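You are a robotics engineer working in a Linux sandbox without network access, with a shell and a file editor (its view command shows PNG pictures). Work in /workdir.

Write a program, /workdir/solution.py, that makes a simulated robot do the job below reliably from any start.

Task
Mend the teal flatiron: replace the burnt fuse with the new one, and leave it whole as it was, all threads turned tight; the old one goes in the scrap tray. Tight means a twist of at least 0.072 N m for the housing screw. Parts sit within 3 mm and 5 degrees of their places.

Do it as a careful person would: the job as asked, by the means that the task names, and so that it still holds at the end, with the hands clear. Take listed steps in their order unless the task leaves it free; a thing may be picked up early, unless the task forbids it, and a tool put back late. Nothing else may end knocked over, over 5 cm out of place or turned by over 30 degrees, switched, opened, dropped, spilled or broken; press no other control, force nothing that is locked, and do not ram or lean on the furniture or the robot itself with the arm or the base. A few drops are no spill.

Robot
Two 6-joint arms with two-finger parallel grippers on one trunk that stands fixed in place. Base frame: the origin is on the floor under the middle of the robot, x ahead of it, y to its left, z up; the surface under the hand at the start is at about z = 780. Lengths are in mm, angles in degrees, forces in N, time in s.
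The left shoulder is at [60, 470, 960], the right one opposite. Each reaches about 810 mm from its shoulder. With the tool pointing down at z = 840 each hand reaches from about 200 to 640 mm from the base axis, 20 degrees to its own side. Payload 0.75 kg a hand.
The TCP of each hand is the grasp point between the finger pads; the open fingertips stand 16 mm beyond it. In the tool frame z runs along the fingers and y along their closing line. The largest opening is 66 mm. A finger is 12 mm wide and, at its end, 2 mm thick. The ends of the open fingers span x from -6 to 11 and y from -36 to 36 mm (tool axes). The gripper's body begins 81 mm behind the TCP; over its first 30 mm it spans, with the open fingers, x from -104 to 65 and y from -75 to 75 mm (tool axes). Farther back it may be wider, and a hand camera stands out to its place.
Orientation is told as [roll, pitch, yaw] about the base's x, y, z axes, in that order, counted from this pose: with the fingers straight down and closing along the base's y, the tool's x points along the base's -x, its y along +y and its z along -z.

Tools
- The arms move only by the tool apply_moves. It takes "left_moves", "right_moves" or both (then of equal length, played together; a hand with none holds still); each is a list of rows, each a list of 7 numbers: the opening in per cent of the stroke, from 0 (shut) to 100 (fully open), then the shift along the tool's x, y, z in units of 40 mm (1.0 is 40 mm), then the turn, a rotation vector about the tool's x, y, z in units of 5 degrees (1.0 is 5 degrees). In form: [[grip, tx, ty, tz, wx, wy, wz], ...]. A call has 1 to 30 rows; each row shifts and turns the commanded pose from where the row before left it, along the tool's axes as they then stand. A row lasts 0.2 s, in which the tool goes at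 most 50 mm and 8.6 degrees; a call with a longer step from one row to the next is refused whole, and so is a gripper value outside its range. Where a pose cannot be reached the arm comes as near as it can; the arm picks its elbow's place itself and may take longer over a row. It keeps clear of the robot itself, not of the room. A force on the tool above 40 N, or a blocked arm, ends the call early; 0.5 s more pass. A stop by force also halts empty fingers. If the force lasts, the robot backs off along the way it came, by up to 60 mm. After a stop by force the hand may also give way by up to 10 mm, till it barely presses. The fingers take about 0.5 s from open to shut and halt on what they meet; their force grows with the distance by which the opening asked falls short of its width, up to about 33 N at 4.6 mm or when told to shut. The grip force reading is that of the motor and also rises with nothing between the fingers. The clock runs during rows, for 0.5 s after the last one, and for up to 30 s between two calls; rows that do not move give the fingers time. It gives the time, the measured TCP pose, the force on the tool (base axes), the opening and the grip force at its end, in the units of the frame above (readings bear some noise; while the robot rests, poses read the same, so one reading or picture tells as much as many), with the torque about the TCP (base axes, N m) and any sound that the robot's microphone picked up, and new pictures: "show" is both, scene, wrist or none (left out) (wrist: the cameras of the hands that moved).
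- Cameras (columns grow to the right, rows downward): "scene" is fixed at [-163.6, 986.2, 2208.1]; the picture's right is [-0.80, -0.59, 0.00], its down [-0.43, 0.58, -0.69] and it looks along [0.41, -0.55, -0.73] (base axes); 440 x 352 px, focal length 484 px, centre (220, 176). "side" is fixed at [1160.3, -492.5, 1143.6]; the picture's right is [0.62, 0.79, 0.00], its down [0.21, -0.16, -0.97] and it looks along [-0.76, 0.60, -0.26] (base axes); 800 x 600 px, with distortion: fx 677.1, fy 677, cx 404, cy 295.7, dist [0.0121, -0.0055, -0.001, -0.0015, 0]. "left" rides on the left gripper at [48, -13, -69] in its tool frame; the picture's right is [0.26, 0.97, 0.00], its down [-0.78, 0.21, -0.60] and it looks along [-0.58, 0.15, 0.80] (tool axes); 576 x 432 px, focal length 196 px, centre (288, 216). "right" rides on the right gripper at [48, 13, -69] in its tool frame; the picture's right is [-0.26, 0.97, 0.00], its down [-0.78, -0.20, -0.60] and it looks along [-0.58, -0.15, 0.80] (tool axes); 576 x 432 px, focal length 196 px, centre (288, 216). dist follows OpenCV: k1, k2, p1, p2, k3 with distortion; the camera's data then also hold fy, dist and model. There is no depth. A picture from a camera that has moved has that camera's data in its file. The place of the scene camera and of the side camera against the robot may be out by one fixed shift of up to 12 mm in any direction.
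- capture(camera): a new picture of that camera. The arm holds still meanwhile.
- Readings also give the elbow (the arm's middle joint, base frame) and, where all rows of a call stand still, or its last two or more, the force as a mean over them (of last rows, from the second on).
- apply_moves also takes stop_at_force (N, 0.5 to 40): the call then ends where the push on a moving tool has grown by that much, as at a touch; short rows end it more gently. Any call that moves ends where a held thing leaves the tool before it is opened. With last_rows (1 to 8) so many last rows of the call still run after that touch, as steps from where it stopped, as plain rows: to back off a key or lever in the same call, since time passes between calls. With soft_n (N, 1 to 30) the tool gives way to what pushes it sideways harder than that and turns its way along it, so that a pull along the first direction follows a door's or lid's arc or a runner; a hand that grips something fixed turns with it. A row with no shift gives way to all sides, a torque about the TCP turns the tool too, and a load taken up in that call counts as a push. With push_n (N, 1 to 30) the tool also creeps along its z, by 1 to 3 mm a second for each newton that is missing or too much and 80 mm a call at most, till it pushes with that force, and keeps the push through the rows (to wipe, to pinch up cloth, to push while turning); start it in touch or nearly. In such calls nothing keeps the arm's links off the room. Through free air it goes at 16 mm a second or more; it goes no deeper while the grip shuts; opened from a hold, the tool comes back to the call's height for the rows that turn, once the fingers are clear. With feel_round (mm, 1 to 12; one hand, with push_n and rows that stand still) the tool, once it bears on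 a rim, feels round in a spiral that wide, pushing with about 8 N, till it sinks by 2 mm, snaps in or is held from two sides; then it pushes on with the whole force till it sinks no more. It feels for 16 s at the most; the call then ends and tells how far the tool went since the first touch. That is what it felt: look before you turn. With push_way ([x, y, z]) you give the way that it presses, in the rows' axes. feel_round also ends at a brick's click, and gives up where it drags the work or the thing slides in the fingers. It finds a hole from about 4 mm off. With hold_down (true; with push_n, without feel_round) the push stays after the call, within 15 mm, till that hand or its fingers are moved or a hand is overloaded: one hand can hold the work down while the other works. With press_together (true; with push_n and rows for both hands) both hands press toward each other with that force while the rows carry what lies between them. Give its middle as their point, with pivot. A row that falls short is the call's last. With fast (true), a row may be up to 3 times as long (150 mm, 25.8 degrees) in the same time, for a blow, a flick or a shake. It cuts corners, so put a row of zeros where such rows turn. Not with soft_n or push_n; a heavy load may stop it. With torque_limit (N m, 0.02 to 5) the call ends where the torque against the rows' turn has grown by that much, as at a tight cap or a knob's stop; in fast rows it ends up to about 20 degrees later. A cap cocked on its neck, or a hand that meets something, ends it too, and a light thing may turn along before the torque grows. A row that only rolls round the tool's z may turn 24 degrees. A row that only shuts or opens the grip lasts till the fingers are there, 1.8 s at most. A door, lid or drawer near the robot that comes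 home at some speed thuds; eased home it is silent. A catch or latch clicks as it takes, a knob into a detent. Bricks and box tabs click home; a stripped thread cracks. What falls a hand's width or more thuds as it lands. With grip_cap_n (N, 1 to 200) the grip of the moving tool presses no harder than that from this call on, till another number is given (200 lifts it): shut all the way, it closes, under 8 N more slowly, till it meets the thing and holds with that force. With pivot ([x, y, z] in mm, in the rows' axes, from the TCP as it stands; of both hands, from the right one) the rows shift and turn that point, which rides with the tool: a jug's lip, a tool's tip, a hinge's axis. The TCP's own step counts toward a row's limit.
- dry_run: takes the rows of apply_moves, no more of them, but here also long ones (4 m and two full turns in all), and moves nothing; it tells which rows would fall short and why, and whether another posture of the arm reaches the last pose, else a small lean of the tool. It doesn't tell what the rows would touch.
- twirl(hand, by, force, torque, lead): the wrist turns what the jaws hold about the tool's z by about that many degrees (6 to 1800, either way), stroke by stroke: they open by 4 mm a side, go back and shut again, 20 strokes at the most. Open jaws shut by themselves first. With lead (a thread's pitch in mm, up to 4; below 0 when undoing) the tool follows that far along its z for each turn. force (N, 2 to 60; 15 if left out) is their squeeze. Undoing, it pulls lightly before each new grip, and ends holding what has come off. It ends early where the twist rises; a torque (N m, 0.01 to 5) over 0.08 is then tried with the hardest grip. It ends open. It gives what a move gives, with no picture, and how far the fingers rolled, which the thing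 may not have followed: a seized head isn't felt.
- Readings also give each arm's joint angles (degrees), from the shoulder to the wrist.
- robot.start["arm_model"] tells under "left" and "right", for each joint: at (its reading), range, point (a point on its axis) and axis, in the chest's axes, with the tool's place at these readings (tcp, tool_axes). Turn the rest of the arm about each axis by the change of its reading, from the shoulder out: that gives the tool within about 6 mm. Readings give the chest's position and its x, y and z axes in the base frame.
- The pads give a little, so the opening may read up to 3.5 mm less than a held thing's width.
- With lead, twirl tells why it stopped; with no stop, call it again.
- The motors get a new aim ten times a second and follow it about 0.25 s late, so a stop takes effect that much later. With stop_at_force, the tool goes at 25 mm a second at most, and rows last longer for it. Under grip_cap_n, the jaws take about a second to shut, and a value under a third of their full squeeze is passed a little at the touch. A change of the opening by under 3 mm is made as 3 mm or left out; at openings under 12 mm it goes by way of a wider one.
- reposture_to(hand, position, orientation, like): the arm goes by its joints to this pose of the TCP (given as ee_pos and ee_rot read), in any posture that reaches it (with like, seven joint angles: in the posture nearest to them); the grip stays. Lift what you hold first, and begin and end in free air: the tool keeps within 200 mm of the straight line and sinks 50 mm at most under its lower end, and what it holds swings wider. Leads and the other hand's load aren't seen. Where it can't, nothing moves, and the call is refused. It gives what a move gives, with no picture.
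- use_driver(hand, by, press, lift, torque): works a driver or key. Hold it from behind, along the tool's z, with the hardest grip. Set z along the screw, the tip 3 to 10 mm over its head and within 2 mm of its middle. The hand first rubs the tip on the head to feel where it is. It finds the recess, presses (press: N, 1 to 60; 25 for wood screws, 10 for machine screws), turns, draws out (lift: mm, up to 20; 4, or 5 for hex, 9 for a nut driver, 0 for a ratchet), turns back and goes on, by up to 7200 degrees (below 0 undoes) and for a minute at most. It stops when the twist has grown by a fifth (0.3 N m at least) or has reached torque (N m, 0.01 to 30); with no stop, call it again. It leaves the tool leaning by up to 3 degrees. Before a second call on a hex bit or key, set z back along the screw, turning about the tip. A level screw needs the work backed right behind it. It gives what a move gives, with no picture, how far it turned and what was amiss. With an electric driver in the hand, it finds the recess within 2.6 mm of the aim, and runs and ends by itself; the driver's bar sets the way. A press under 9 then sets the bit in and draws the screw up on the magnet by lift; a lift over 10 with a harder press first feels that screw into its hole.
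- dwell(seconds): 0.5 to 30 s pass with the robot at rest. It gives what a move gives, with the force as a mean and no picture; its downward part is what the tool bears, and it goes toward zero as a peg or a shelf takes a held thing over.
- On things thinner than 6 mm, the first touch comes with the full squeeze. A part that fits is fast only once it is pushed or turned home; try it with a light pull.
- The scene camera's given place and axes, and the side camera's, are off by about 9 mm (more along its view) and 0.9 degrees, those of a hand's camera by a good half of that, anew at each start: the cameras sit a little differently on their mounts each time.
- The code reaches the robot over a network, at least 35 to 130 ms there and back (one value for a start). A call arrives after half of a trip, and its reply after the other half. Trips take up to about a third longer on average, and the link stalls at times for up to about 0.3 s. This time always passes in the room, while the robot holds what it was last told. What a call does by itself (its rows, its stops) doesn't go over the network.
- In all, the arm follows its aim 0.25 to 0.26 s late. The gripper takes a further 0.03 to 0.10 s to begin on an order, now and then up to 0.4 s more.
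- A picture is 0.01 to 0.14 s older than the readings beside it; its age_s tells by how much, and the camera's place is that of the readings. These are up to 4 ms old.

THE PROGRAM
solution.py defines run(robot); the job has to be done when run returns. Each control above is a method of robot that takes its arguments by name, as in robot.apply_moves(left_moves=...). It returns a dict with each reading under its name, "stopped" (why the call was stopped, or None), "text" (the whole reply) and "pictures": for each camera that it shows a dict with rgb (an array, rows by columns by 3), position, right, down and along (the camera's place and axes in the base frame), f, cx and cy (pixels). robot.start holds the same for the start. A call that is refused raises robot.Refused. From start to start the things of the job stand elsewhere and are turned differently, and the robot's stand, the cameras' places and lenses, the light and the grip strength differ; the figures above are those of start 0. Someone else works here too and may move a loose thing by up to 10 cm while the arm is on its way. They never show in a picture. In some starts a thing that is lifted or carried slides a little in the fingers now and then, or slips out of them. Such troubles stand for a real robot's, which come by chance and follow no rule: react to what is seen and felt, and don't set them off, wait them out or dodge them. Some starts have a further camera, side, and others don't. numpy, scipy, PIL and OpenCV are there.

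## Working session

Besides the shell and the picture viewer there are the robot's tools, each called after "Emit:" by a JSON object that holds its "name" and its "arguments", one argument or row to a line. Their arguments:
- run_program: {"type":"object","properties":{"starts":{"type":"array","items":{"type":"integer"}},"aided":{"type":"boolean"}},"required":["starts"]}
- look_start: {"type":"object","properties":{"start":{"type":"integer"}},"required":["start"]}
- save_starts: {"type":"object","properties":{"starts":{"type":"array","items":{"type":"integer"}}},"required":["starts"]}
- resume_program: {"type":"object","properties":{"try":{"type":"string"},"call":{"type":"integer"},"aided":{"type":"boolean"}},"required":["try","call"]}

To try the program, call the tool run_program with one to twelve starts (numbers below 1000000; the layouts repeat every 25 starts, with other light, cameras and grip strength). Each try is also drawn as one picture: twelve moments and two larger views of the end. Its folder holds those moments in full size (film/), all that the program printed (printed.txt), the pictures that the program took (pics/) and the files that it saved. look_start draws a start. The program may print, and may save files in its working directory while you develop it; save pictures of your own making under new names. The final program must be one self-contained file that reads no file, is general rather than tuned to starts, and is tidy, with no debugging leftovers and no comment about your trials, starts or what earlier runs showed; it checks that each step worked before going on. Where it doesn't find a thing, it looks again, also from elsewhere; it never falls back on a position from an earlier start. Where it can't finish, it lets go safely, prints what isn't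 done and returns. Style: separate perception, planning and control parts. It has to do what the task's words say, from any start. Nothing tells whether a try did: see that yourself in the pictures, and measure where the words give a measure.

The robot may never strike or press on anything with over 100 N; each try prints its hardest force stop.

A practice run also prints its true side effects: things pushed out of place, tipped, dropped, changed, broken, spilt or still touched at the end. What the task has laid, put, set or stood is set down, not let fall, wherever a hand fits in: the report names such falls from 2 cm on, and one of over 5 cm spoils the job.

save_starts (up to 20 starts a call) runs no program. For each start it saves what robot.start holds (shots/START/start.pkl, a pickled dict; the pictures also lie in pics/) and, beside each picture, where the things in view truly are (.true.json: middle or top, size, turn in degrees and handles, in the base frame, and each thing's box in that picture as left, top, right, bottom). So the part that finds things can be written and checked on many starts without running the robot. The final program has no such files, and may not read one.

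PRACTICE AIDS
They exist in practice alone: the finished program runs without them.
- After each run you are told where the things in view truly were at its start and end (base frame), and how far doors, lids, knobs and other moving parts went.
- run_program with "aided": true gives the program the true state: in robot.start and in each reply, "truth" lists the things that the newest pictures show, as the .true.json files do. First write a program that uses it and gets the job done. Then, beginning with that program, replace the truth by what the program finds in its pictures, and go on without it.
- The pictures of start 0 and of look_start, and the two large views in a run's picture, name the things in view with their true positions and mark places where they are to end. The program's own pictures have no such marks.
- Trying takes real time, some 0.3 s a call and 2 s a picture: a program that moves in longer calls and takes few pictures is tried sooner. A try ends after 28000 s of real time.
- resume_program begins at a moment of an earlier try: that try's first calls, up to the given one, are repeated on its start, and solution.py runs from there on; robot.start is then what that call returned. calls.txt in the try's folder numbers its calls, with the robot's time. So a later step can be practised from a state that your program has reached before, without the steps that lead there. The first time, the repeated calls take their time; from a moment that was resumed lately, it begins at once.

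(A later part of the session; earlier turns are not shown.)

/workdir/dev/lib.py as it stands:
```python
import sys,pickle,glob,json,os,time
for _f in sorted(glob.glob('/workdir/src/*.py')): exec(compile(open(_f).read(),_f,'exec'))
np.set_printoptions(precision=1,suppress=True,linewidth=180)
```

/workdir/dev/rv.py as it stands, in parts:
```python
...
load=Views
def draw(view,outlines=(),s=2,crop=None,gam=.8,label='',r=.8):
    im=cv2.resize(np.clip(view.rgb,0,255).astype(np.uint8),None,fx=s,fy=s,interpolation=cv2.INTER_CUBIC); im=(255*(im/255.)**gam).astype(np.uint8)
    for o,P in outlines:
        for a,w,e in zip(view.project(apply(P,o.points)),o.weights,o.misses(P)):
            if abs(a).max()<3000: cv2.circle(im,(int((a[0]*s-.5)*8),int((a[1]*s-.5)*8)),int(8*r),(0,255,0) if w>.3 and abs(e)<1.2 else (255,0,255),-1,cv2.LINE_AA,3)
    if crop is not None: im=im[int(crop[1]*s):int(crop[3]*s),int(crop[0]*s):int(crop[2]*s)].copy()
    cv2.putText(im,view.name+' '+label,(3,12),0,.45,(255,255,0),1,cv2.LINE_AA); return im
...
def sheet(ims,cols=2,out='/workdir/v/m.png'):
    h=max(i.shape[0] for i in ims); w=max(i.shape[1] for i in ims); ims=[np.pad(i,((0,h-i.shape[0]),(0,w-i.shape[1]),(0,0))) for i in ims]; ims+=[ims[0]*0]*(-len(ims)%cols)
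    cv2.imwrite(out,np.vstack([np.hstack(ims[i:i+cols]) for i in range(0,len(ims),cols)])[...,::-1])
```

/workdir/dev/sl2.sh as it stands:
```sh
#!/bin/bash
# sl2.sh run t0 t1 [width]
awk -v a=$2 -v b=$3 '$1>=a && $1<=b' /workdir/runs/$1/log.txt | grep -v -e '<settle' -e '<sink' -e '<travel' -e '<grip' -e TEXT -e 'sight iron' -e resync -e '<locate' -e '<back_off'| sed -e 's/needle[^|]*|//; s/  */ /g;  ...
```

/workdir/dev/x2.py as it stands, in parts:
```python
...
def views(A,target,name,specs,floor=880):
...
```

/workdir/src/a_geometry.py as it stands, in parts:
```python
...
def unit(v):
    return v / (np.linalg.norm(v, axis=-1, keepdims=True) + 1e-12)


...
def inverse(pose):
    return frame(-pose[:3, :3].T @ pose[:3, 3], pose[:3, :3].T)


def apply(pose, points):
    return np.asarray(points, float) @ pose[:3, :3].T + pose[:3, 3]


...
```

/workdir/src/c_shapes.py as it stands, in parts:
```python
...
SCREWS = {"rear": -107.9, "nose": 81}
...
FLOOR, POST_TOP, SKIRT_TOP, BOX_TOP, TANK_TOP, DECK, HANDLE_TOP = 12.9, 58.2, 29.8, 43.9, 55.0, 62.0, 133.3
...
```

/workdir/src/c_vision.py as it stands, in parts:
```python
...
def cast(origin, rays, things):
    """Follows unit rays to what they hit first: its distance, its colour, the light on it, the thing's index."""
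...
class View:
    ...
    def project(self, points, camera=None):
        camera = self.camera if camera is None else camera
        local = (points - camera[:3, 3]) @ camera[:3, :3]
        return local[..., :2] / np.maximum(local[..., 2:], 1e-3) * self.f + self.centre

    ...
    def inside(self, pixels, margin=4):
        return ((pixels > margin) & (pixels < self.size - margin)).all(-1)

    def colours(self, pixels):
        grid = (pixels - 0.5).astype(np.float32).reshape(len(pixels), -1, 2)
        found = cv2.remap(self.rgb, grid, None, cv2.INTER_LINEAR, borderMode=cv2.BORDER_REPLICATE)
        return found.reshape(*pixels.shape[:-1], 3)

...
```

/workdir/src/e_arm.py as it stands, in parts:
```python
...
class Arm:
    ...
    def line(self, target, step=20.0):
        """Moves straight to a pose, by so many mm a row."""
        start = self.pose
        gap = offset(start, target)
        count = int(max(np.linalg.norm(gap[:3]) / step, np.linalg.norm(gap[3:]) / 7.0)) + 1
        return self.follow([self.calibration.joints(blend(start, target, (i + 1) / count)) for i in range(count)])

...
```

View /workdir/v/m.png

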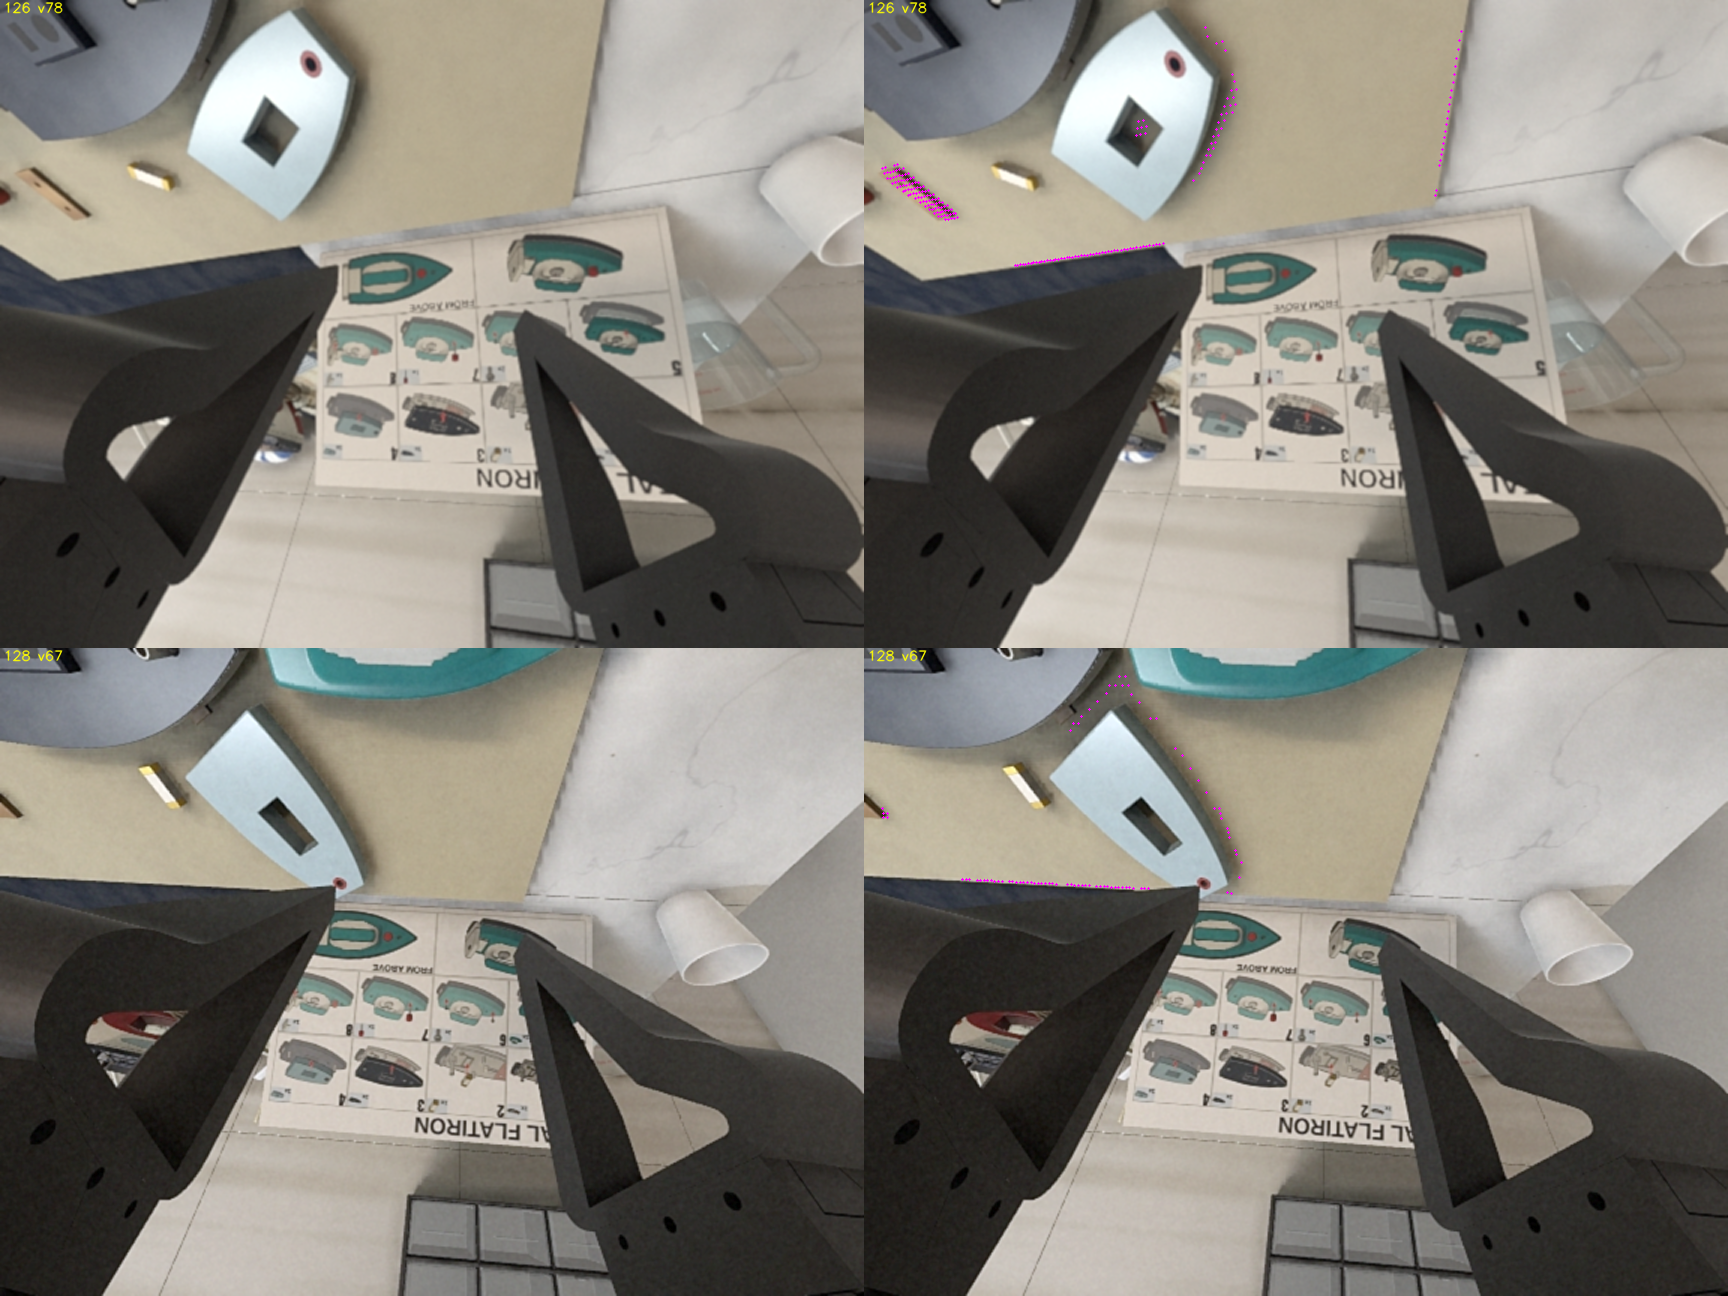

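```bash
cd /workdir; cat dev/tr.py; cat > dev/tmp.py <<'E'
exec(open('/workdir/dev/rv.py').read())
import glob
names=set()
for run in sorted(glob.glob('/workdir/runs/05[78]_*')):
    model,D=pickle.load(open(run+'/views.pkl','rb')); last={}; iron=None; hs=None
    for k,d in enumerate(D):
        for t in d['truth']:
            names.add(t['name'])
            if 'soleplate' in t['name']: iron=t
            if t['name']=='housing' or t['name'].endswith(' housing'): hs=t
        for t in d['truth']:
            if 'screw' in t['name'] and 'driver' not in t['name'] and 'centre' in t:
                key=t['name']+str(round(t['centre'][1]/60))
                st=(tuple(t['centre']),t.get('tilt'))
                if (t.get('tilt') or 0)>8 and last.get(key)!=st: print(run[-12:],'v',k,'t',d['t'],'held',d['held'],t['name'],t['centre'],'yaw',t.get('yaw'),'tilt',t.get('tilt'),t.get('size'),'| sp',iron and (iron['centre'],iron['yaw']),'hs',hs and (hs['centre'],hs['yaw'],hs.get('tilt')))
                last[key]=st
print(names)
print(D[-1]['truth'][:3])
E
python3 dev/tmp.py | cut -c1-260
```

```text
"""true states over a run: tr.py run name-substrings [from_t to_t]"""
import sys,pickle,numpy as np
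run=sys.argv[1]; keys=sys.argv[2].split(','); t0,t1=(float(sys.argv[3]),float(sys.argv[4])) if len(sys.argv)>3 else (0,1e9)
D=pickle.load(open('/workdir/runs/'+run+'/views.pkl','rb'))[1]; last={}
for k,v in enumerate(D):
    if not t0<=v['t']<=t1: continue
    out=[]
    for t in v['truth']:
        if any(s in t['name'] for s in keys) and 'centre' in t and 'driver' not in t['name']:
            s='%s %s y%s t%s'%(t['name'].split()[-1],[round(x) for x in t['centre']],t.get('yaw'),t.get('tilt'))
            if s not in last.get(t['name'],[])[-2:]: out.append(s)
            last.setdefault(t['name'],[]).append(s)
    if out: print('v%d %.0f %s'%(k,v['t'],v['held'] or ''),' | '.join(out))
057_start100 v 54 t 661.8 held None housing screw [456.0, 119.0, 855.0] yaw -41.0 tilt 19 [9.0, 9.0, 15.0] | sp ([456.0, 25.0, 822.0], 90.0) hs ([455.0, 38.0, 874.0], 90.0, 0)
057_start100 v 181 t 2464.7 held None housing screw [461.0, -66.0, 856.0] yaw 164.0 tilt 63 [9.0, 9.0, 15.0] | sp ([456.0, 24.0, 822.0], 91.0) hs ([456.0, 38.0, 874.0], 91.0, 0)
057_start100 v 188 t 2527.1 held None housing screw [460.0, -71.0, 856.0] yaw -156.0 tilt 50 [9.0, 9.0, 15.0] | sp ([456.0, 25.0, 822.0], 91.0) hs ([455.0, 39.0, 874.0], 91.0, 0)
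057_start100 v 194 t 2584.4 held None housing screw [458.0, -70.0, 855.0] yaw 71.0 tilt 19 [9.0, 9.0, 15.0] | sp ([456.0, 25.0, 822.0], 91.0) hs ([456.0, 39.0, 874.0], 91.0, 0)
057_start100 v 195 t 2596.9 held None housing screw [458.0, -70.0, 855.0] yaw -31.0 tilt 17 [9.0, 9.0, 15.0] | sp ([456.0, 25.0, 822.0], 91.0) hs ([456.0, 39.0, 874.0], 91.0, 0)
057_start101 v 19 t 154.0 held None small screw [844.0, -204.0, 809.0] yaw 120.0 tilt 72 [7.0, 7.0, 8.0] | sp ([813.0, -385.0, 815.0], 147.0) hs ([404.0, -18.0, 874.0], 90.0, 0)
057_start103 v 20 t 152.4 held None small screw [894.0, -104.0, 809.0] yaw 120.0 tilt 72 [7.0, 7.0, 8.0] | sp ([863.0, -285.0, 815.0], 147.0) hs ([454.0, 83.0, 874.0], 90.0, 0)
057_start104 v 97 t 1237.5 held None housing screw [402.0, 118.0, 855.0] yaw 90.0 tilt 23 [9.0, 9.0, 15.0] | sp ([406.0, 21.0, 822.0], 91.0) hs ([405.0, 35.0, 874.0], 91.0, 0)
057_start108 v 19 t 141.3 held None small screw [944.0, -54.0, 809.0] yaw 120.0 tilt 72 [7.0, 7.0, 8.0] | sp ([913.0, -235.0, 815.0], 147.0) hs ([504.0, 132.0, 874.0], 90.0, 0)
057_start110 v 19 t 158.2 held None small screw [794.0, -154.0, 809.0] yaw 120.0 tilt 72 [7.0, 7.0, 8.0] | sp ([763.0, -335.0, 815.0], 147.0) hs ([354.0, 32.0, 874.0], 90.0, 0)
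057_start110 v 127 t 1615.1 held None housing screw [352.0, 117.0, 856.0] yaw 127.0 tilt 37 [9.0, 9.0, 15.0] | sp ([355.0, 21.0, 822.0], 91.0) hs ([355.0, 34.0, 874.0], 91.0, 0)
057_start110 v 129 t 1633.9 held None housing screw [313.0, 144.0, 796.0] yaw -77.0 tilt 76 [9.0, 9.0, 15.0] | sp ([355.0, 21.0, 822.0], 91.0) hs ([354.0, 35.0, 874.0], 91.0, 0)
057_start110 v 170 t 2172.3 held None housing screw [312.0, 144.0, 796.0] yaw -77.0 tilt 76 [9.0, 9.0, 15.0] | sp ([355.0, 24.0, 822.0], 91.0) hs ([354.0, 39.0, 874.0], 91.0, 0)
057_start112 v 19 t 151.1 held None small screw [844.0, -54.0, 809.0] yaw 120.0 tilt 72 [7.0, 7.0, 8.0] | sp ([813.0, -235.0, 815.0], 147.0) hs ([404.0, 132.0, 874.0], 90.0, 0)
057_start112 v 135 t 1686.6 held None housing screw [405.0, 216.0, 857.0] yaw -165.0 tilt 36 [9.0, 9.0, 15.0] | sp ([405.0, 119.0, 822.0], 90.0) hs ([405.0, 132.0, 874.0], 90.0, 0)
057_start112 v 138 t 1717.3 held None housing screw [404.0, 218.0, 856.0] yaw 108.0 tilt 46 [9.0, 9.0, 15.0] | sp ([404.0, 120.0, 822.0], 91.0) hs ([403.0, 134.0, 874.0], 91.0, 0)
057_start112 v 139 t 1725.4 held None housing screw [404.0, 218.0, 856.0] yaw -16.0 tilt 43 [9.0, 9.0, 15.0] | sp ([404.0, 120.0, 822.0], 91.0) hs ([403.0, 134.0, 874.0], 91.0, 0)
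057_start112 v 140 t 1738.5 held None housing screw [406.0, 218.0, 855.0] yaw -119.0 tilt 33 [9.0, 9.0, 15.0] | sp ([405.0, 121.0, 822.0], 90.0) hs ([405.0, 135.0, 874.0], 90.0, 0)
057_start112 v 141 t 1756.1 held None housing screw [407.0, 217.0, 855.0] yaw 162.0 tilt 22 [9.0, 9.0, 15.0] | sp ([406.0, 123.0, 822.0], 90.0) hs ([406.0, 137.0, 874.0], 90.0, 0)
057_start116 v 72 t 978.8 held housing housing screw [444.0, 289.0, 888.0] yaw 130.0 tilt 10 [9.0, 9.0, 15.0] | sp ([487.0, 209.0, 823.0], 121.0) hs ([486.0, 217.0, 897.0], 119.0, 10)
057_start117 v 50 t 644.9 held None housing screw [459.0, 218.0, 855.0] yaw 139.0 tilt 17 [9.0, 9.0, 15.0] | sp ([456.0, 122.0, 822.0], 89.0) hs ([456.0, 136.0, 874.0], 89.0, 0)
058_start125 v 18 t 154.1 held None small screw [894.0, -154.0, 809.0] yaw 120.0 tilt 72 [7.0, 7.0, 8.0] | sp ([863.0, -335.0, 815.0], 147.0) hs ([454.0, 32.0, 874.0], 90.0, 0)
058_start126 v 38 t 550.9 held None housing screw [409.0, 63.0, 855.0] yaw 120.0 tilt 15 [9.0, 9.0, 15.0] | sp ([407.0, -32.0, 822.0], 89.0) hs ([407.0, -18.0, 874.0], 89.0, 0)
058_start126 v 39 t 566.7 held None housing screw [410.0, 65.0, 855.0] yaw -131.0 tilt 24 [9.0, 9.0, 15.0] | sp ([407.0, -32.0, 822.0], 89.0) hs ([407.0, -18.0, 874.0], 89.0, 0)
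058_start126 v 57 t 933.8 held None housing screw [405.0, -123.0, 856.0] yaw 112.0 tilt 44 [9.0, 9.0, 15.0] | sp ([405.0, -31.0, 822.0], 91.0) hs ([404.0, -17.0, 874.0], 92.0, 0)
058_start129 v 19 t 169.7 held None small screw [844.0, -154.0, 809.0] yaw 120.0 tilt 72 [7.0, 7.0, 8.0] | sp ([813.0, -335.0, 815.0], 147.0) hs ([404.0, 32.0, 874.0], 90.0, 0)
058_start129 v 102 t 1728.1 held None housing screw [404.0, -68.0, 856.0] yaw 70.0 tilt 47 [9.0, 9.0, 15.0] | sp ([406.0, 23.0, 822.0], 90.0) hs ([406.0, 37.0, 874.0], 90.0, 0)
058_start130 v 18 t 155.1 held None small screw [794.0, -54.0, 809.0] yaw 120.0 tilt 72 [7.0, 7.0, 8.0] | sp ([763.0, -235.0, 815.0], 147.0) hs ([354.0, 132.0, 874.0], 90.0, 0)
058_start137 v 19 t 160.9 held None small screw [844.0, -54.0, 809.0] yaw 120.0 tilt 72 [7.0, 7.0, 8.0] | sp ([813.0, -235.0, 815.0], 147.0) hs ([404.0, 132.0, 874.0], 90.0, 0)
058_start137 v 60 t 934.5 held None housing screw [408.0, 24.0, 857.0] yaw 23.0 tilt 37 [9.0, 9.0, 15.0] | sp ([405.0, 119.0, 822.0], 91.0) hs ([404.0, 132.0, 874.0], 90.0, 0)
058_start142 v 26 t 230.8 held heel rest small screw [894.0, -54.0, 809.0] yaw 120.0 tilt 72 [7.0, 7.0, 8.0] | sp ([455.0, 118.0, 822.0], 90.0) hs ([454.0, 132.0, 874.0], 90.0, 0)
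058_start142 v 64 t 1043.2 held None housing screw [456.0, 20.0, 857.0] yaw 53.0 tilt 66 [9.0, 9.0, 15.0] | sp ([456.0, 118.0, 822.0], 90.0) hs ([457.0, 132.0, 874.0], 90.0, 0)
058_start142 v 65 t 1059.5 held None housing screw [455.0, 20.0, 856.0] yaw 52.0 tilt 66 [9.0, 9.0, 15.0] | sp ([456.0, 118.0, 822.0], 90.0) hs ([456.0, 131.0, 874.0], 90.0, 0)
058_start142 v 66 t 1075.6 held None housing screw [454.0, 19.0, 857.0] yaw 111.0 tilt 67 [9.0, 9.0, 15.0] | sp ([456.0, 118.0, 822.0], 90.0) hs ([456.0, 131.0, 874.0], 90.0, 0)
058_start142 v 67 t 1086.9 held None housing screw [455.0, 20.0, 857.0] yaw 125.0 tilt 66 [9.0, 9.0, 15.0] | sp ([456.0, 118.0, 822.0], 90.0) hs ([456.0, 132.0, 874.0], 90.0, 0)
058_start142 v 70 t 1114.6 held None housing screw [454.0, 20.0, 857.0] yaw 154.0 tilt 68 [9.0, 9.0, 15.0] | sp ([456.0, 118.0, 822.0], 90.0) hs ([456.0, 133.0, 874.0], 90.0, 0)
058_start142 v 71 t 1125.0 held None housing screw [455.0, 21.0, 857.0] yaw 153.0 tilt 68 [9.0, 9.0, 15.0] | sp ([456.0, 118.0, 822.0], 90.0) hs ([456.0, 133.0, 874.0], 90.0, 0)
058_start142 v 72 t 1134.0 held None housing screw [451.0, 17.0, 858.0] yaw 149.0 tilt 84 [9.0, 9.0, 15.0] | sp ([456.0, 118.0, 822.0], 90.0) hs ([456.0, 132.0, 874.0], 89.0, 0)
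058_start142 v 73 t 1149.3 held None housing screw [456.0, 7.0, 836.0] yaw -46.0 tilt 160 [9.0, 9.0, 15.0] | sp ([456.0, 118.0, 822.0], 90.0) hs ([455.0, 132.0, 874.0], 89.0, 0)
058_start142 v 76 t 1189.4 held None housing screw [456.0, 7.0, 836.0] yaw -45.0 tilt 159 [9.0, 9.0, 15.0] | sp ([456.0, 118.0, 822.0], 90.0) hs ([456.0, 132.0, 874.0], 89.0, 0)
058_start142 v 77 t 1205.5 held None housing screw [456.0, 7.0, 836.0] yaw -45.0 tilt 156 [9.0, 9.0, 15.0] | sp ([456.0, 118.0, 822.0], 90.0) hs ([456.0, 133.0, 874.0], 89.0, 0)
058_start142 v 78 t 1231.4 held None housing screw [456.0, 7.0, 836.0] yaw -45.0 tilt 158 [9.0, 9.0, 15.0] | sp ([456.0, 118.0, 822.0], 90.0) hs ([455.0, 132.0, 874.0], 89.0, 0)
058_start142 v 79 t 1241.9 held None housing screw [456.0, 7.0, 836.0] yaw -45.0 tilt 159 [9.0, 9.0, 15.0] | sp ([456.0, 118.0, 822.0], 90.0) hs ([455.0, 132.0, 874.0], 89.0, 0)
058_start142 v 82 t 1268.1 held None housing screw [456.0, 7.0, 836.0] yaw -46.0 tilt 160 [9.0, 9.0, 15.0] | sp ([456.0, 118.0, 822.0], 90.0) hs ([455.0, 132.0, 874.0], 89.0, 0)
058_start142 v 83 t 1284.6 held None housing screw [455.0, 7.0, 836.0] yaw -45.0 tilt 160 [9.0, 9.0, 15.0] | sp ([455.0, 118.0, 822.0], 90.0) hs ([455.0, 132.0, 874.0], 89.0, 0)
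058_start142 v 84 t 1296.1 held None housing screw [455.0, 7.0, 836.0] yaw -45.0 tilt 159 [9.0, 9.0, 15.0] | sp ([455.0, 118.0, 822.0], 90.0) hs ([455.0, 132.0, 874.0], 89.0, 0)
058_start142 v 85 t 1309.8 held None housing screw [455.0, 7.0, 836.0] yaw -45.0 tilt 157 [9.0, 9.0, 15.0] | sp ([455.0, 118.0, 822.0], 90.0) hs ([455.0, 132.0, 874.0], 89.0, 0)
058_start147 v 112 t 1870.7 held None housing screw [501.0, 267.0, 856.0] yaw 17.0 tilt 49 [9.0, 9.0, 15.0] | sp ([505.0, 169.0, 822.0], 90.0) hs ([504.0, 183.0, 874.0], 90.0, 0)
058_start147 v 115 t 1895.2 held None housing screw [505.0, 267.0, 857.0] yaw 10.0 tilt 41 [9.0, 9.0, 15.0] | sp ([505.0, 169.0, 822.0], 90.0) hs ([505.0, 182.0, 874.0], 90.0, 0)
058_start147 v 116 t 1910.8 held None housing screw [508.0, 266.0, 856.0] yaw -5.0 tilt 64 [9.0, 9.0, 15.0] | sp ([506.0, 168.0, 822.0], 90.0) hs ([505.0, 181.0, 874.0], 90.0, 0)
058_start147 v 117 t 1928.1 held None housing screw [504.0, 259.0, 857.0] yaw 2.0 tilt 79 [9.0, 9.0, 15.0] | sp ([505.0, 168.0, 822.0], 90.0) hs ([505.0, 181.0, 874.0], 90.0, 0)
058_start147 v 118 t 1947.0 held None housing screw [505.0, 261.0, 857.0] yaw 18.0 tilt 78 [9.0, 9.0, 15.0] | sp ([505.0, 168.0, 822.0], 90.0) hs ([505.0, 181.0, 874.0], 90.0, 0)
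058_start147 v 119 t 1961.7 held None housing screw [501.0, 262.0, 857.0] yaw -96.0 tilt 80 [9.0, 9.0, 15.0] | sp ([505.0, 168.0, 822.0], 90.0) hs ([505.0, 181.0, 874.0], 90.0, 0)
058_start147 v 120 t 1974.1 held None housing screw [503.0, 264.0, 857.0] yaw -122.0 tilt 79 [9.0, 9.0, 15.0] | sp ([505.0, 168.0, 822.0], 90.0) hs ([505.0, 181.0, 874.0], 90.0, 0)
058_start147 v 125 t 2022.7 held None housing screw [504.0, 263.0, 857.0] yaw -127.0 tilt 79 [9.0, 9.0, 15.0] | sp ([506.0, 168.0, 822.0], 90.0) hs ([505.0, 181.0, 874.0], 90.0, 0)
058_start148 v 54 t 881.7 held None housing screw [357.0, -26.0, 856.0] yaw -109.0 tilt 32 [9.0, 9.0, 15.0] | sp ([355.0, 70.0, 822.0], 91.0) hs ([354.0, 84.0, 874.0], 92.0, 0)
058_start148 v 54 t 881.7 held None housing screw [353.0, 163.0, 856.0] yaw -174.0 tilt 31 [9.0, 9.0, 15.0] | sp ([355.0, 70.0, 822.0], 91.0) hs ([354.0, 84.0, 874.0], 92.0, 0)
{'measuring jug', 'housing screw', 'scrap tray', 'new fuse', 'black skirt', 'white heel rest', 'iron leaflet', 'grey soleplate', 'size one cross driver bit', 'iron heel cover', 'pale blue tank', 'large fibre router front antenna', 'size three star driver bit',
[{'name': 'black skirt', 'centre': [354.0, 85.0, 818.0], 'size': [249.0, 122.0, 35.0], 'yaw': 91.0, 'tilt': 0, 'foot_top_z': [800.0, 836.0]}, {'name': 'teal housing', 'centre': [354.0, 84.0, 874.0], 'size': [247.0, 119.0, 105.0], 'yaw': 92.0, 'tilt': 0, 'foot_
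```

```bash
cd /workdir; cat > dev/tmp.py <<'E'
exec(open('/workdir/dev/rv.py').read())
ims=[]
def rect(v,p,half=16,res=.1,label=''):
    a=np.arange(-half,half,res); P=np.stack(np.meshgrid(a,-a,[0]),-1)[:,:,0]
    W=apply(v.bench.iron.pose,P+p); im=np.clip(v.colours(v.project(W)),0,255); im=(255*(im/255)**.8).astype(np.uint8).copy()
    c=int(half/res)
    for k in range(-15,16,5): cv2.line(im,(c+int(k/res),0),(c+int(k/res),6),(255,255,0)); cv2.line(im,(0,c+int(k/res)),(6,c+int(k/res)),(255,255,0))
    e=apply(inverse(v.bench.iron.pose),v.eye)-p
    cv2.putText(im,v.name+' eye %d %d %d'%tuple(e),(8,22),0,.45,(255,255,0),1); return im
for run,k,end,z in (('058_start142',76,'rear',DECK),('058_start142',83,'rear',DECK),('057_start110',170,'nose',DECK),('057_start110',129,'nose',DECK),
    ('058_start147',112,'nose',DECK),('058_start147',114,'nose',DECK),('058_start147',115,'nose',DECK),('058_start147',116,'nose',DECK),
    ('058_start129',102,'rear',DECK),('058_start126',57,'rear',DECK),('057_start100',181,'rear',DECK),('058_start142',65,'rear',DECK)):
    V=load(run); ims.append(rect(V[k],np.array([SCREWS[end],0,z])))
V=load('058_start125')
best=[]
for k in range(55,len(V)):
    d=V.D[k]
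    if 'HOUSING' in d['iron'][0] or d['held']: continue
    v=V[k]
    for end in SCREWS:
        p=apply(v.bench.iron.pose,(SCREWS[end],0,POST_TOP))
        if v.inside(v.project(p),15) and cast(v.eye,unit(p-v.eye)[None],v.fingers)[3][0]<0: best.append((np.linalg.norm(p-v.eye),k,end))
for d,k,end in sorted(best)[:4]: ims.append(rect(V[k],np.array([SCREWS[end],0,POST_TOP])))
sheet(ims,4)
E
python3 dev/tmp.py
```

```text
(no output)
```

View /workdir/v/m.png

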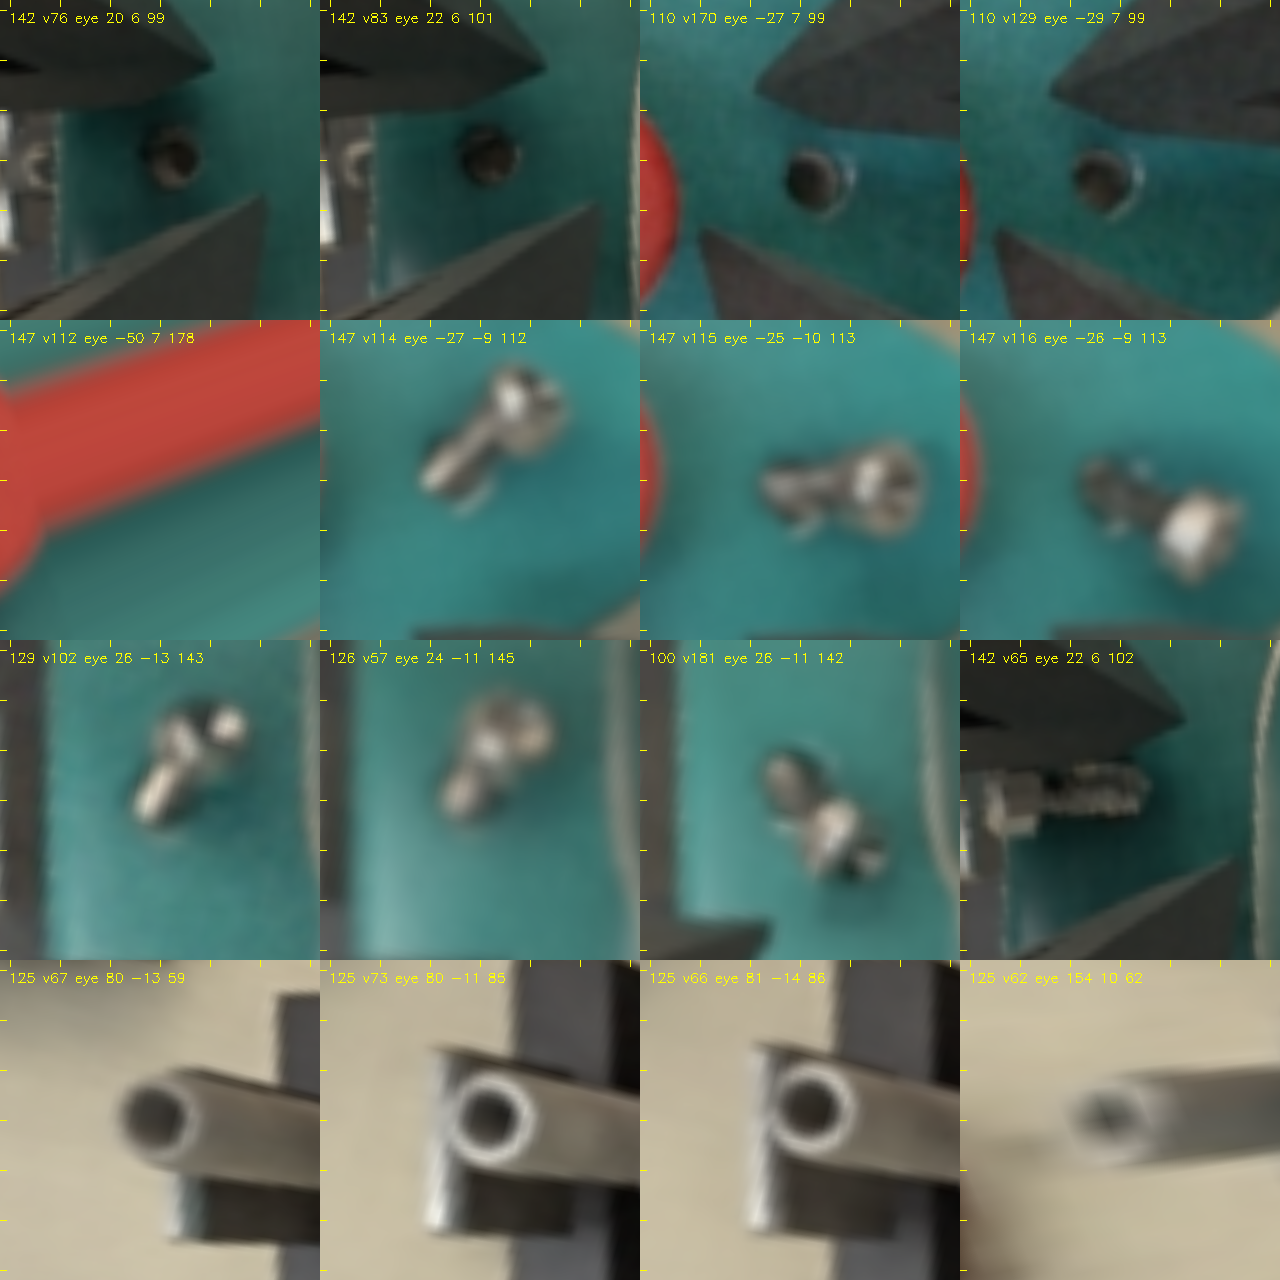

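```bash
cd /workdir; cat > dev/tmp.py <<'E'
exec(open('/workdir/dev/rv.py').read())
V=load('058_start147')
sheet([draw(V[k],s=1.3) for k in (109,110,111,112,113,114)],2)
E
python3 dev/tmp.py; bash dev/sl2.sh 058_start147 1790 1900 190; python3 dev/tr.py 058_start147 needle,housing 1700 1900
```

```text
1794.2 877 <pick [591.6 234.7 864.4] F[-0.7 0.3 -3.1] gap 32.9 
1802.9 880 >insert tank [15,[-18,0,29.80]] [0. 0. 0.] y0 [0. 0. 0.]
1802.9 881 VIEW 105 left tank [506, 169, 884] y90
1802.9 881 sight tank q0.74 n141 d [ 0. -0.2 1.4 0.2 -0.6 -0.4]
1802.9 881 <weigh_up [ 0.5 -0.2 -1.7 0.6 0.2 0.4] F[-1.2 1.3 -1.5] 
1808.2 885 <thread [536.9 158.6 856.4] e[-0.8 0.8 -4.5 0.4 0.5 0.1] F[-0.5 1.3 0.9] gap 32.9 focus e[-1. 0.9 -4.2 0.4 0.5 0.1] 
1814.1 891 >release
1821.2 898 VIEW 106 left 
1821.2 898 == put the housing on wall 3015
1821.2 898 >bring housing [[505.9 178.4 785.1] y89.6.2] [[ 0.1 0.1 54. ]]
1821.2 898 <carry [move(grip(left lean 0 w 29.5 hd -0) -> [505.9 178.4 785.1] y89.6.2),True] 
1821.2 898 >pick housing grip(left lean 0 w 29.5 hd -0)
1821.2 898 >close_on housing grip(left lean 0 w 29.5 hd -0)
1828 901 VIEW 107 left 
1828 901 sight housing q0.85 n204 d [ 0.4 0. 0.7 -0. -0. -0. ]
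1830.3 904 VIEW 108 left 
1830.3 904 sight housing q0.84 n190 d [-0.5 0.1 0.6 0.1 -0.2 -0. ]
1842.4 915 <pick [626.4 506. 923.6] F[-8.1 -0.5 -3.9] gap 27.9 
1848.2 917 >insert housing [41,[54.10,0,16]] [0. 0. 0.] y-0 [0. 0. 0.]
1848.2 918 VIEW 109 left housing [505, 183, 928] y90 t1| screw [506, 265, 905] y6 t1| needle [506, 239, 895] y99 t1
1848.2 918 sight housing q0.84 n167 d [ 0. 0.2 1.9 0.3 -0.2 0.2]
1848.2 918 <weigh_up [ 0. -0. -1.7 0.2 0.3 -0.2] F[ 0.7 -0.3 -2.4] 
1855.7 925 <thread [505.5 158.4 942.4] e[-0.6 0.2 -5. 0.6 0.8 -0.2] F[ 0.2 -1.1 -0.7] gap 27.9 focus e[-1.7 1.4 -4.2 0.6 0.8 -0.2] 
1856.7 927 VIEW 110 left housing [505, 183, 901] y90 t1| screw [506, 264, 879] y6 t1| needle [506, 238, 869] y99 t1
1856.7 927 sight housing q0.84 n167 d [-0. -0. -0. -0. -0. 0.]
1856.7 927 <weigh_up [-0. -0. 0. 0. -0. -0.] F[-5.4 3.8 -3.3] 
1856.7 927 <needle_hangs True 
1856.7 927 >insert housing [7.70,[-13.45,0,50]] [0. 0. 0.] y-0 [0. 0. 0.]
1856.7 928 VIEW 111 left 
1856.7 928 sight housing q0.83 n164 d [-0. -0.1 0. 0. -0. -0. ]
1856.7 928 <weigh_up [ 0.1 -0. -0. 0. 0. 0. ] F[-5.4 3.8 -3.3] 
1862.6 933 <thread [506.2 158.5 908.4] e[ 0.2 0.2 -5.7 0.5 0.9 -0. ] F[-2.4 2.1 -0.9] gap 27.9 focus e[-1. 0.8 -5.6 0.5 0.9 -0. ] 
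1863.6 934 >release
1870.7 941 VIEW 112 left screw [501, 267, 856] y17 t49| needle [505, 238, 843] y99
1870.7 941 == turn the nose screw tight wall 3086
1870.7 941 >stand_over nose
1870.7 941 <stance stance(left nose lean 16 to 0 sw 22.5) 
1878.3 944 VIEW 113 left 
1881.5 947 VIEW 114 left 
1881.5 947 head [-4.6 4.4] in tool [-5.8 5.8 23.5]
1881.5 947 >stand_up stance(left nose lean 16 to 0 sw 22.5) [-4.6 4.4 0. ]
1895.2 960 VIEW 115 left screw [505, 267, 857] y10 t41
1895.2 960 head [0.2 6.8] in tool [-8.9 -0.7 23.9]
1895.2 960 >stand_up stance(left nose lean 16 to 0 sw 22.5) [0.2 6.8 0. ]
v97 1700 new fuse housing [604, 512, 846] y180.0 t0 | screw [523, 512, 822] y95.0 t0 | needle [549, 512, 826] y-171.0 t1
v109 1848 housing housing [505, 183, 928] y90.0 t1 | screw [506, 265, 905] y6.0 t1 | needle [506, 239, 895] y99.0 t1
v110 1857 housing housing [505, 183, 901] y90.0 t1 | screw [506, 264, 879] y6.0 t1 | needle [506, 238, 869] y99.0 t1
v112 1871  housing [504, 183, 874] y90.0 t0 | screw [501, 267, 856] y17.0 t49 | needle [505, 238, 843] y99.0 t0
v115 1895  housing [505, 182, 874] y90.0 t0 | screw [505, 267, 857] y10.0 t41
```

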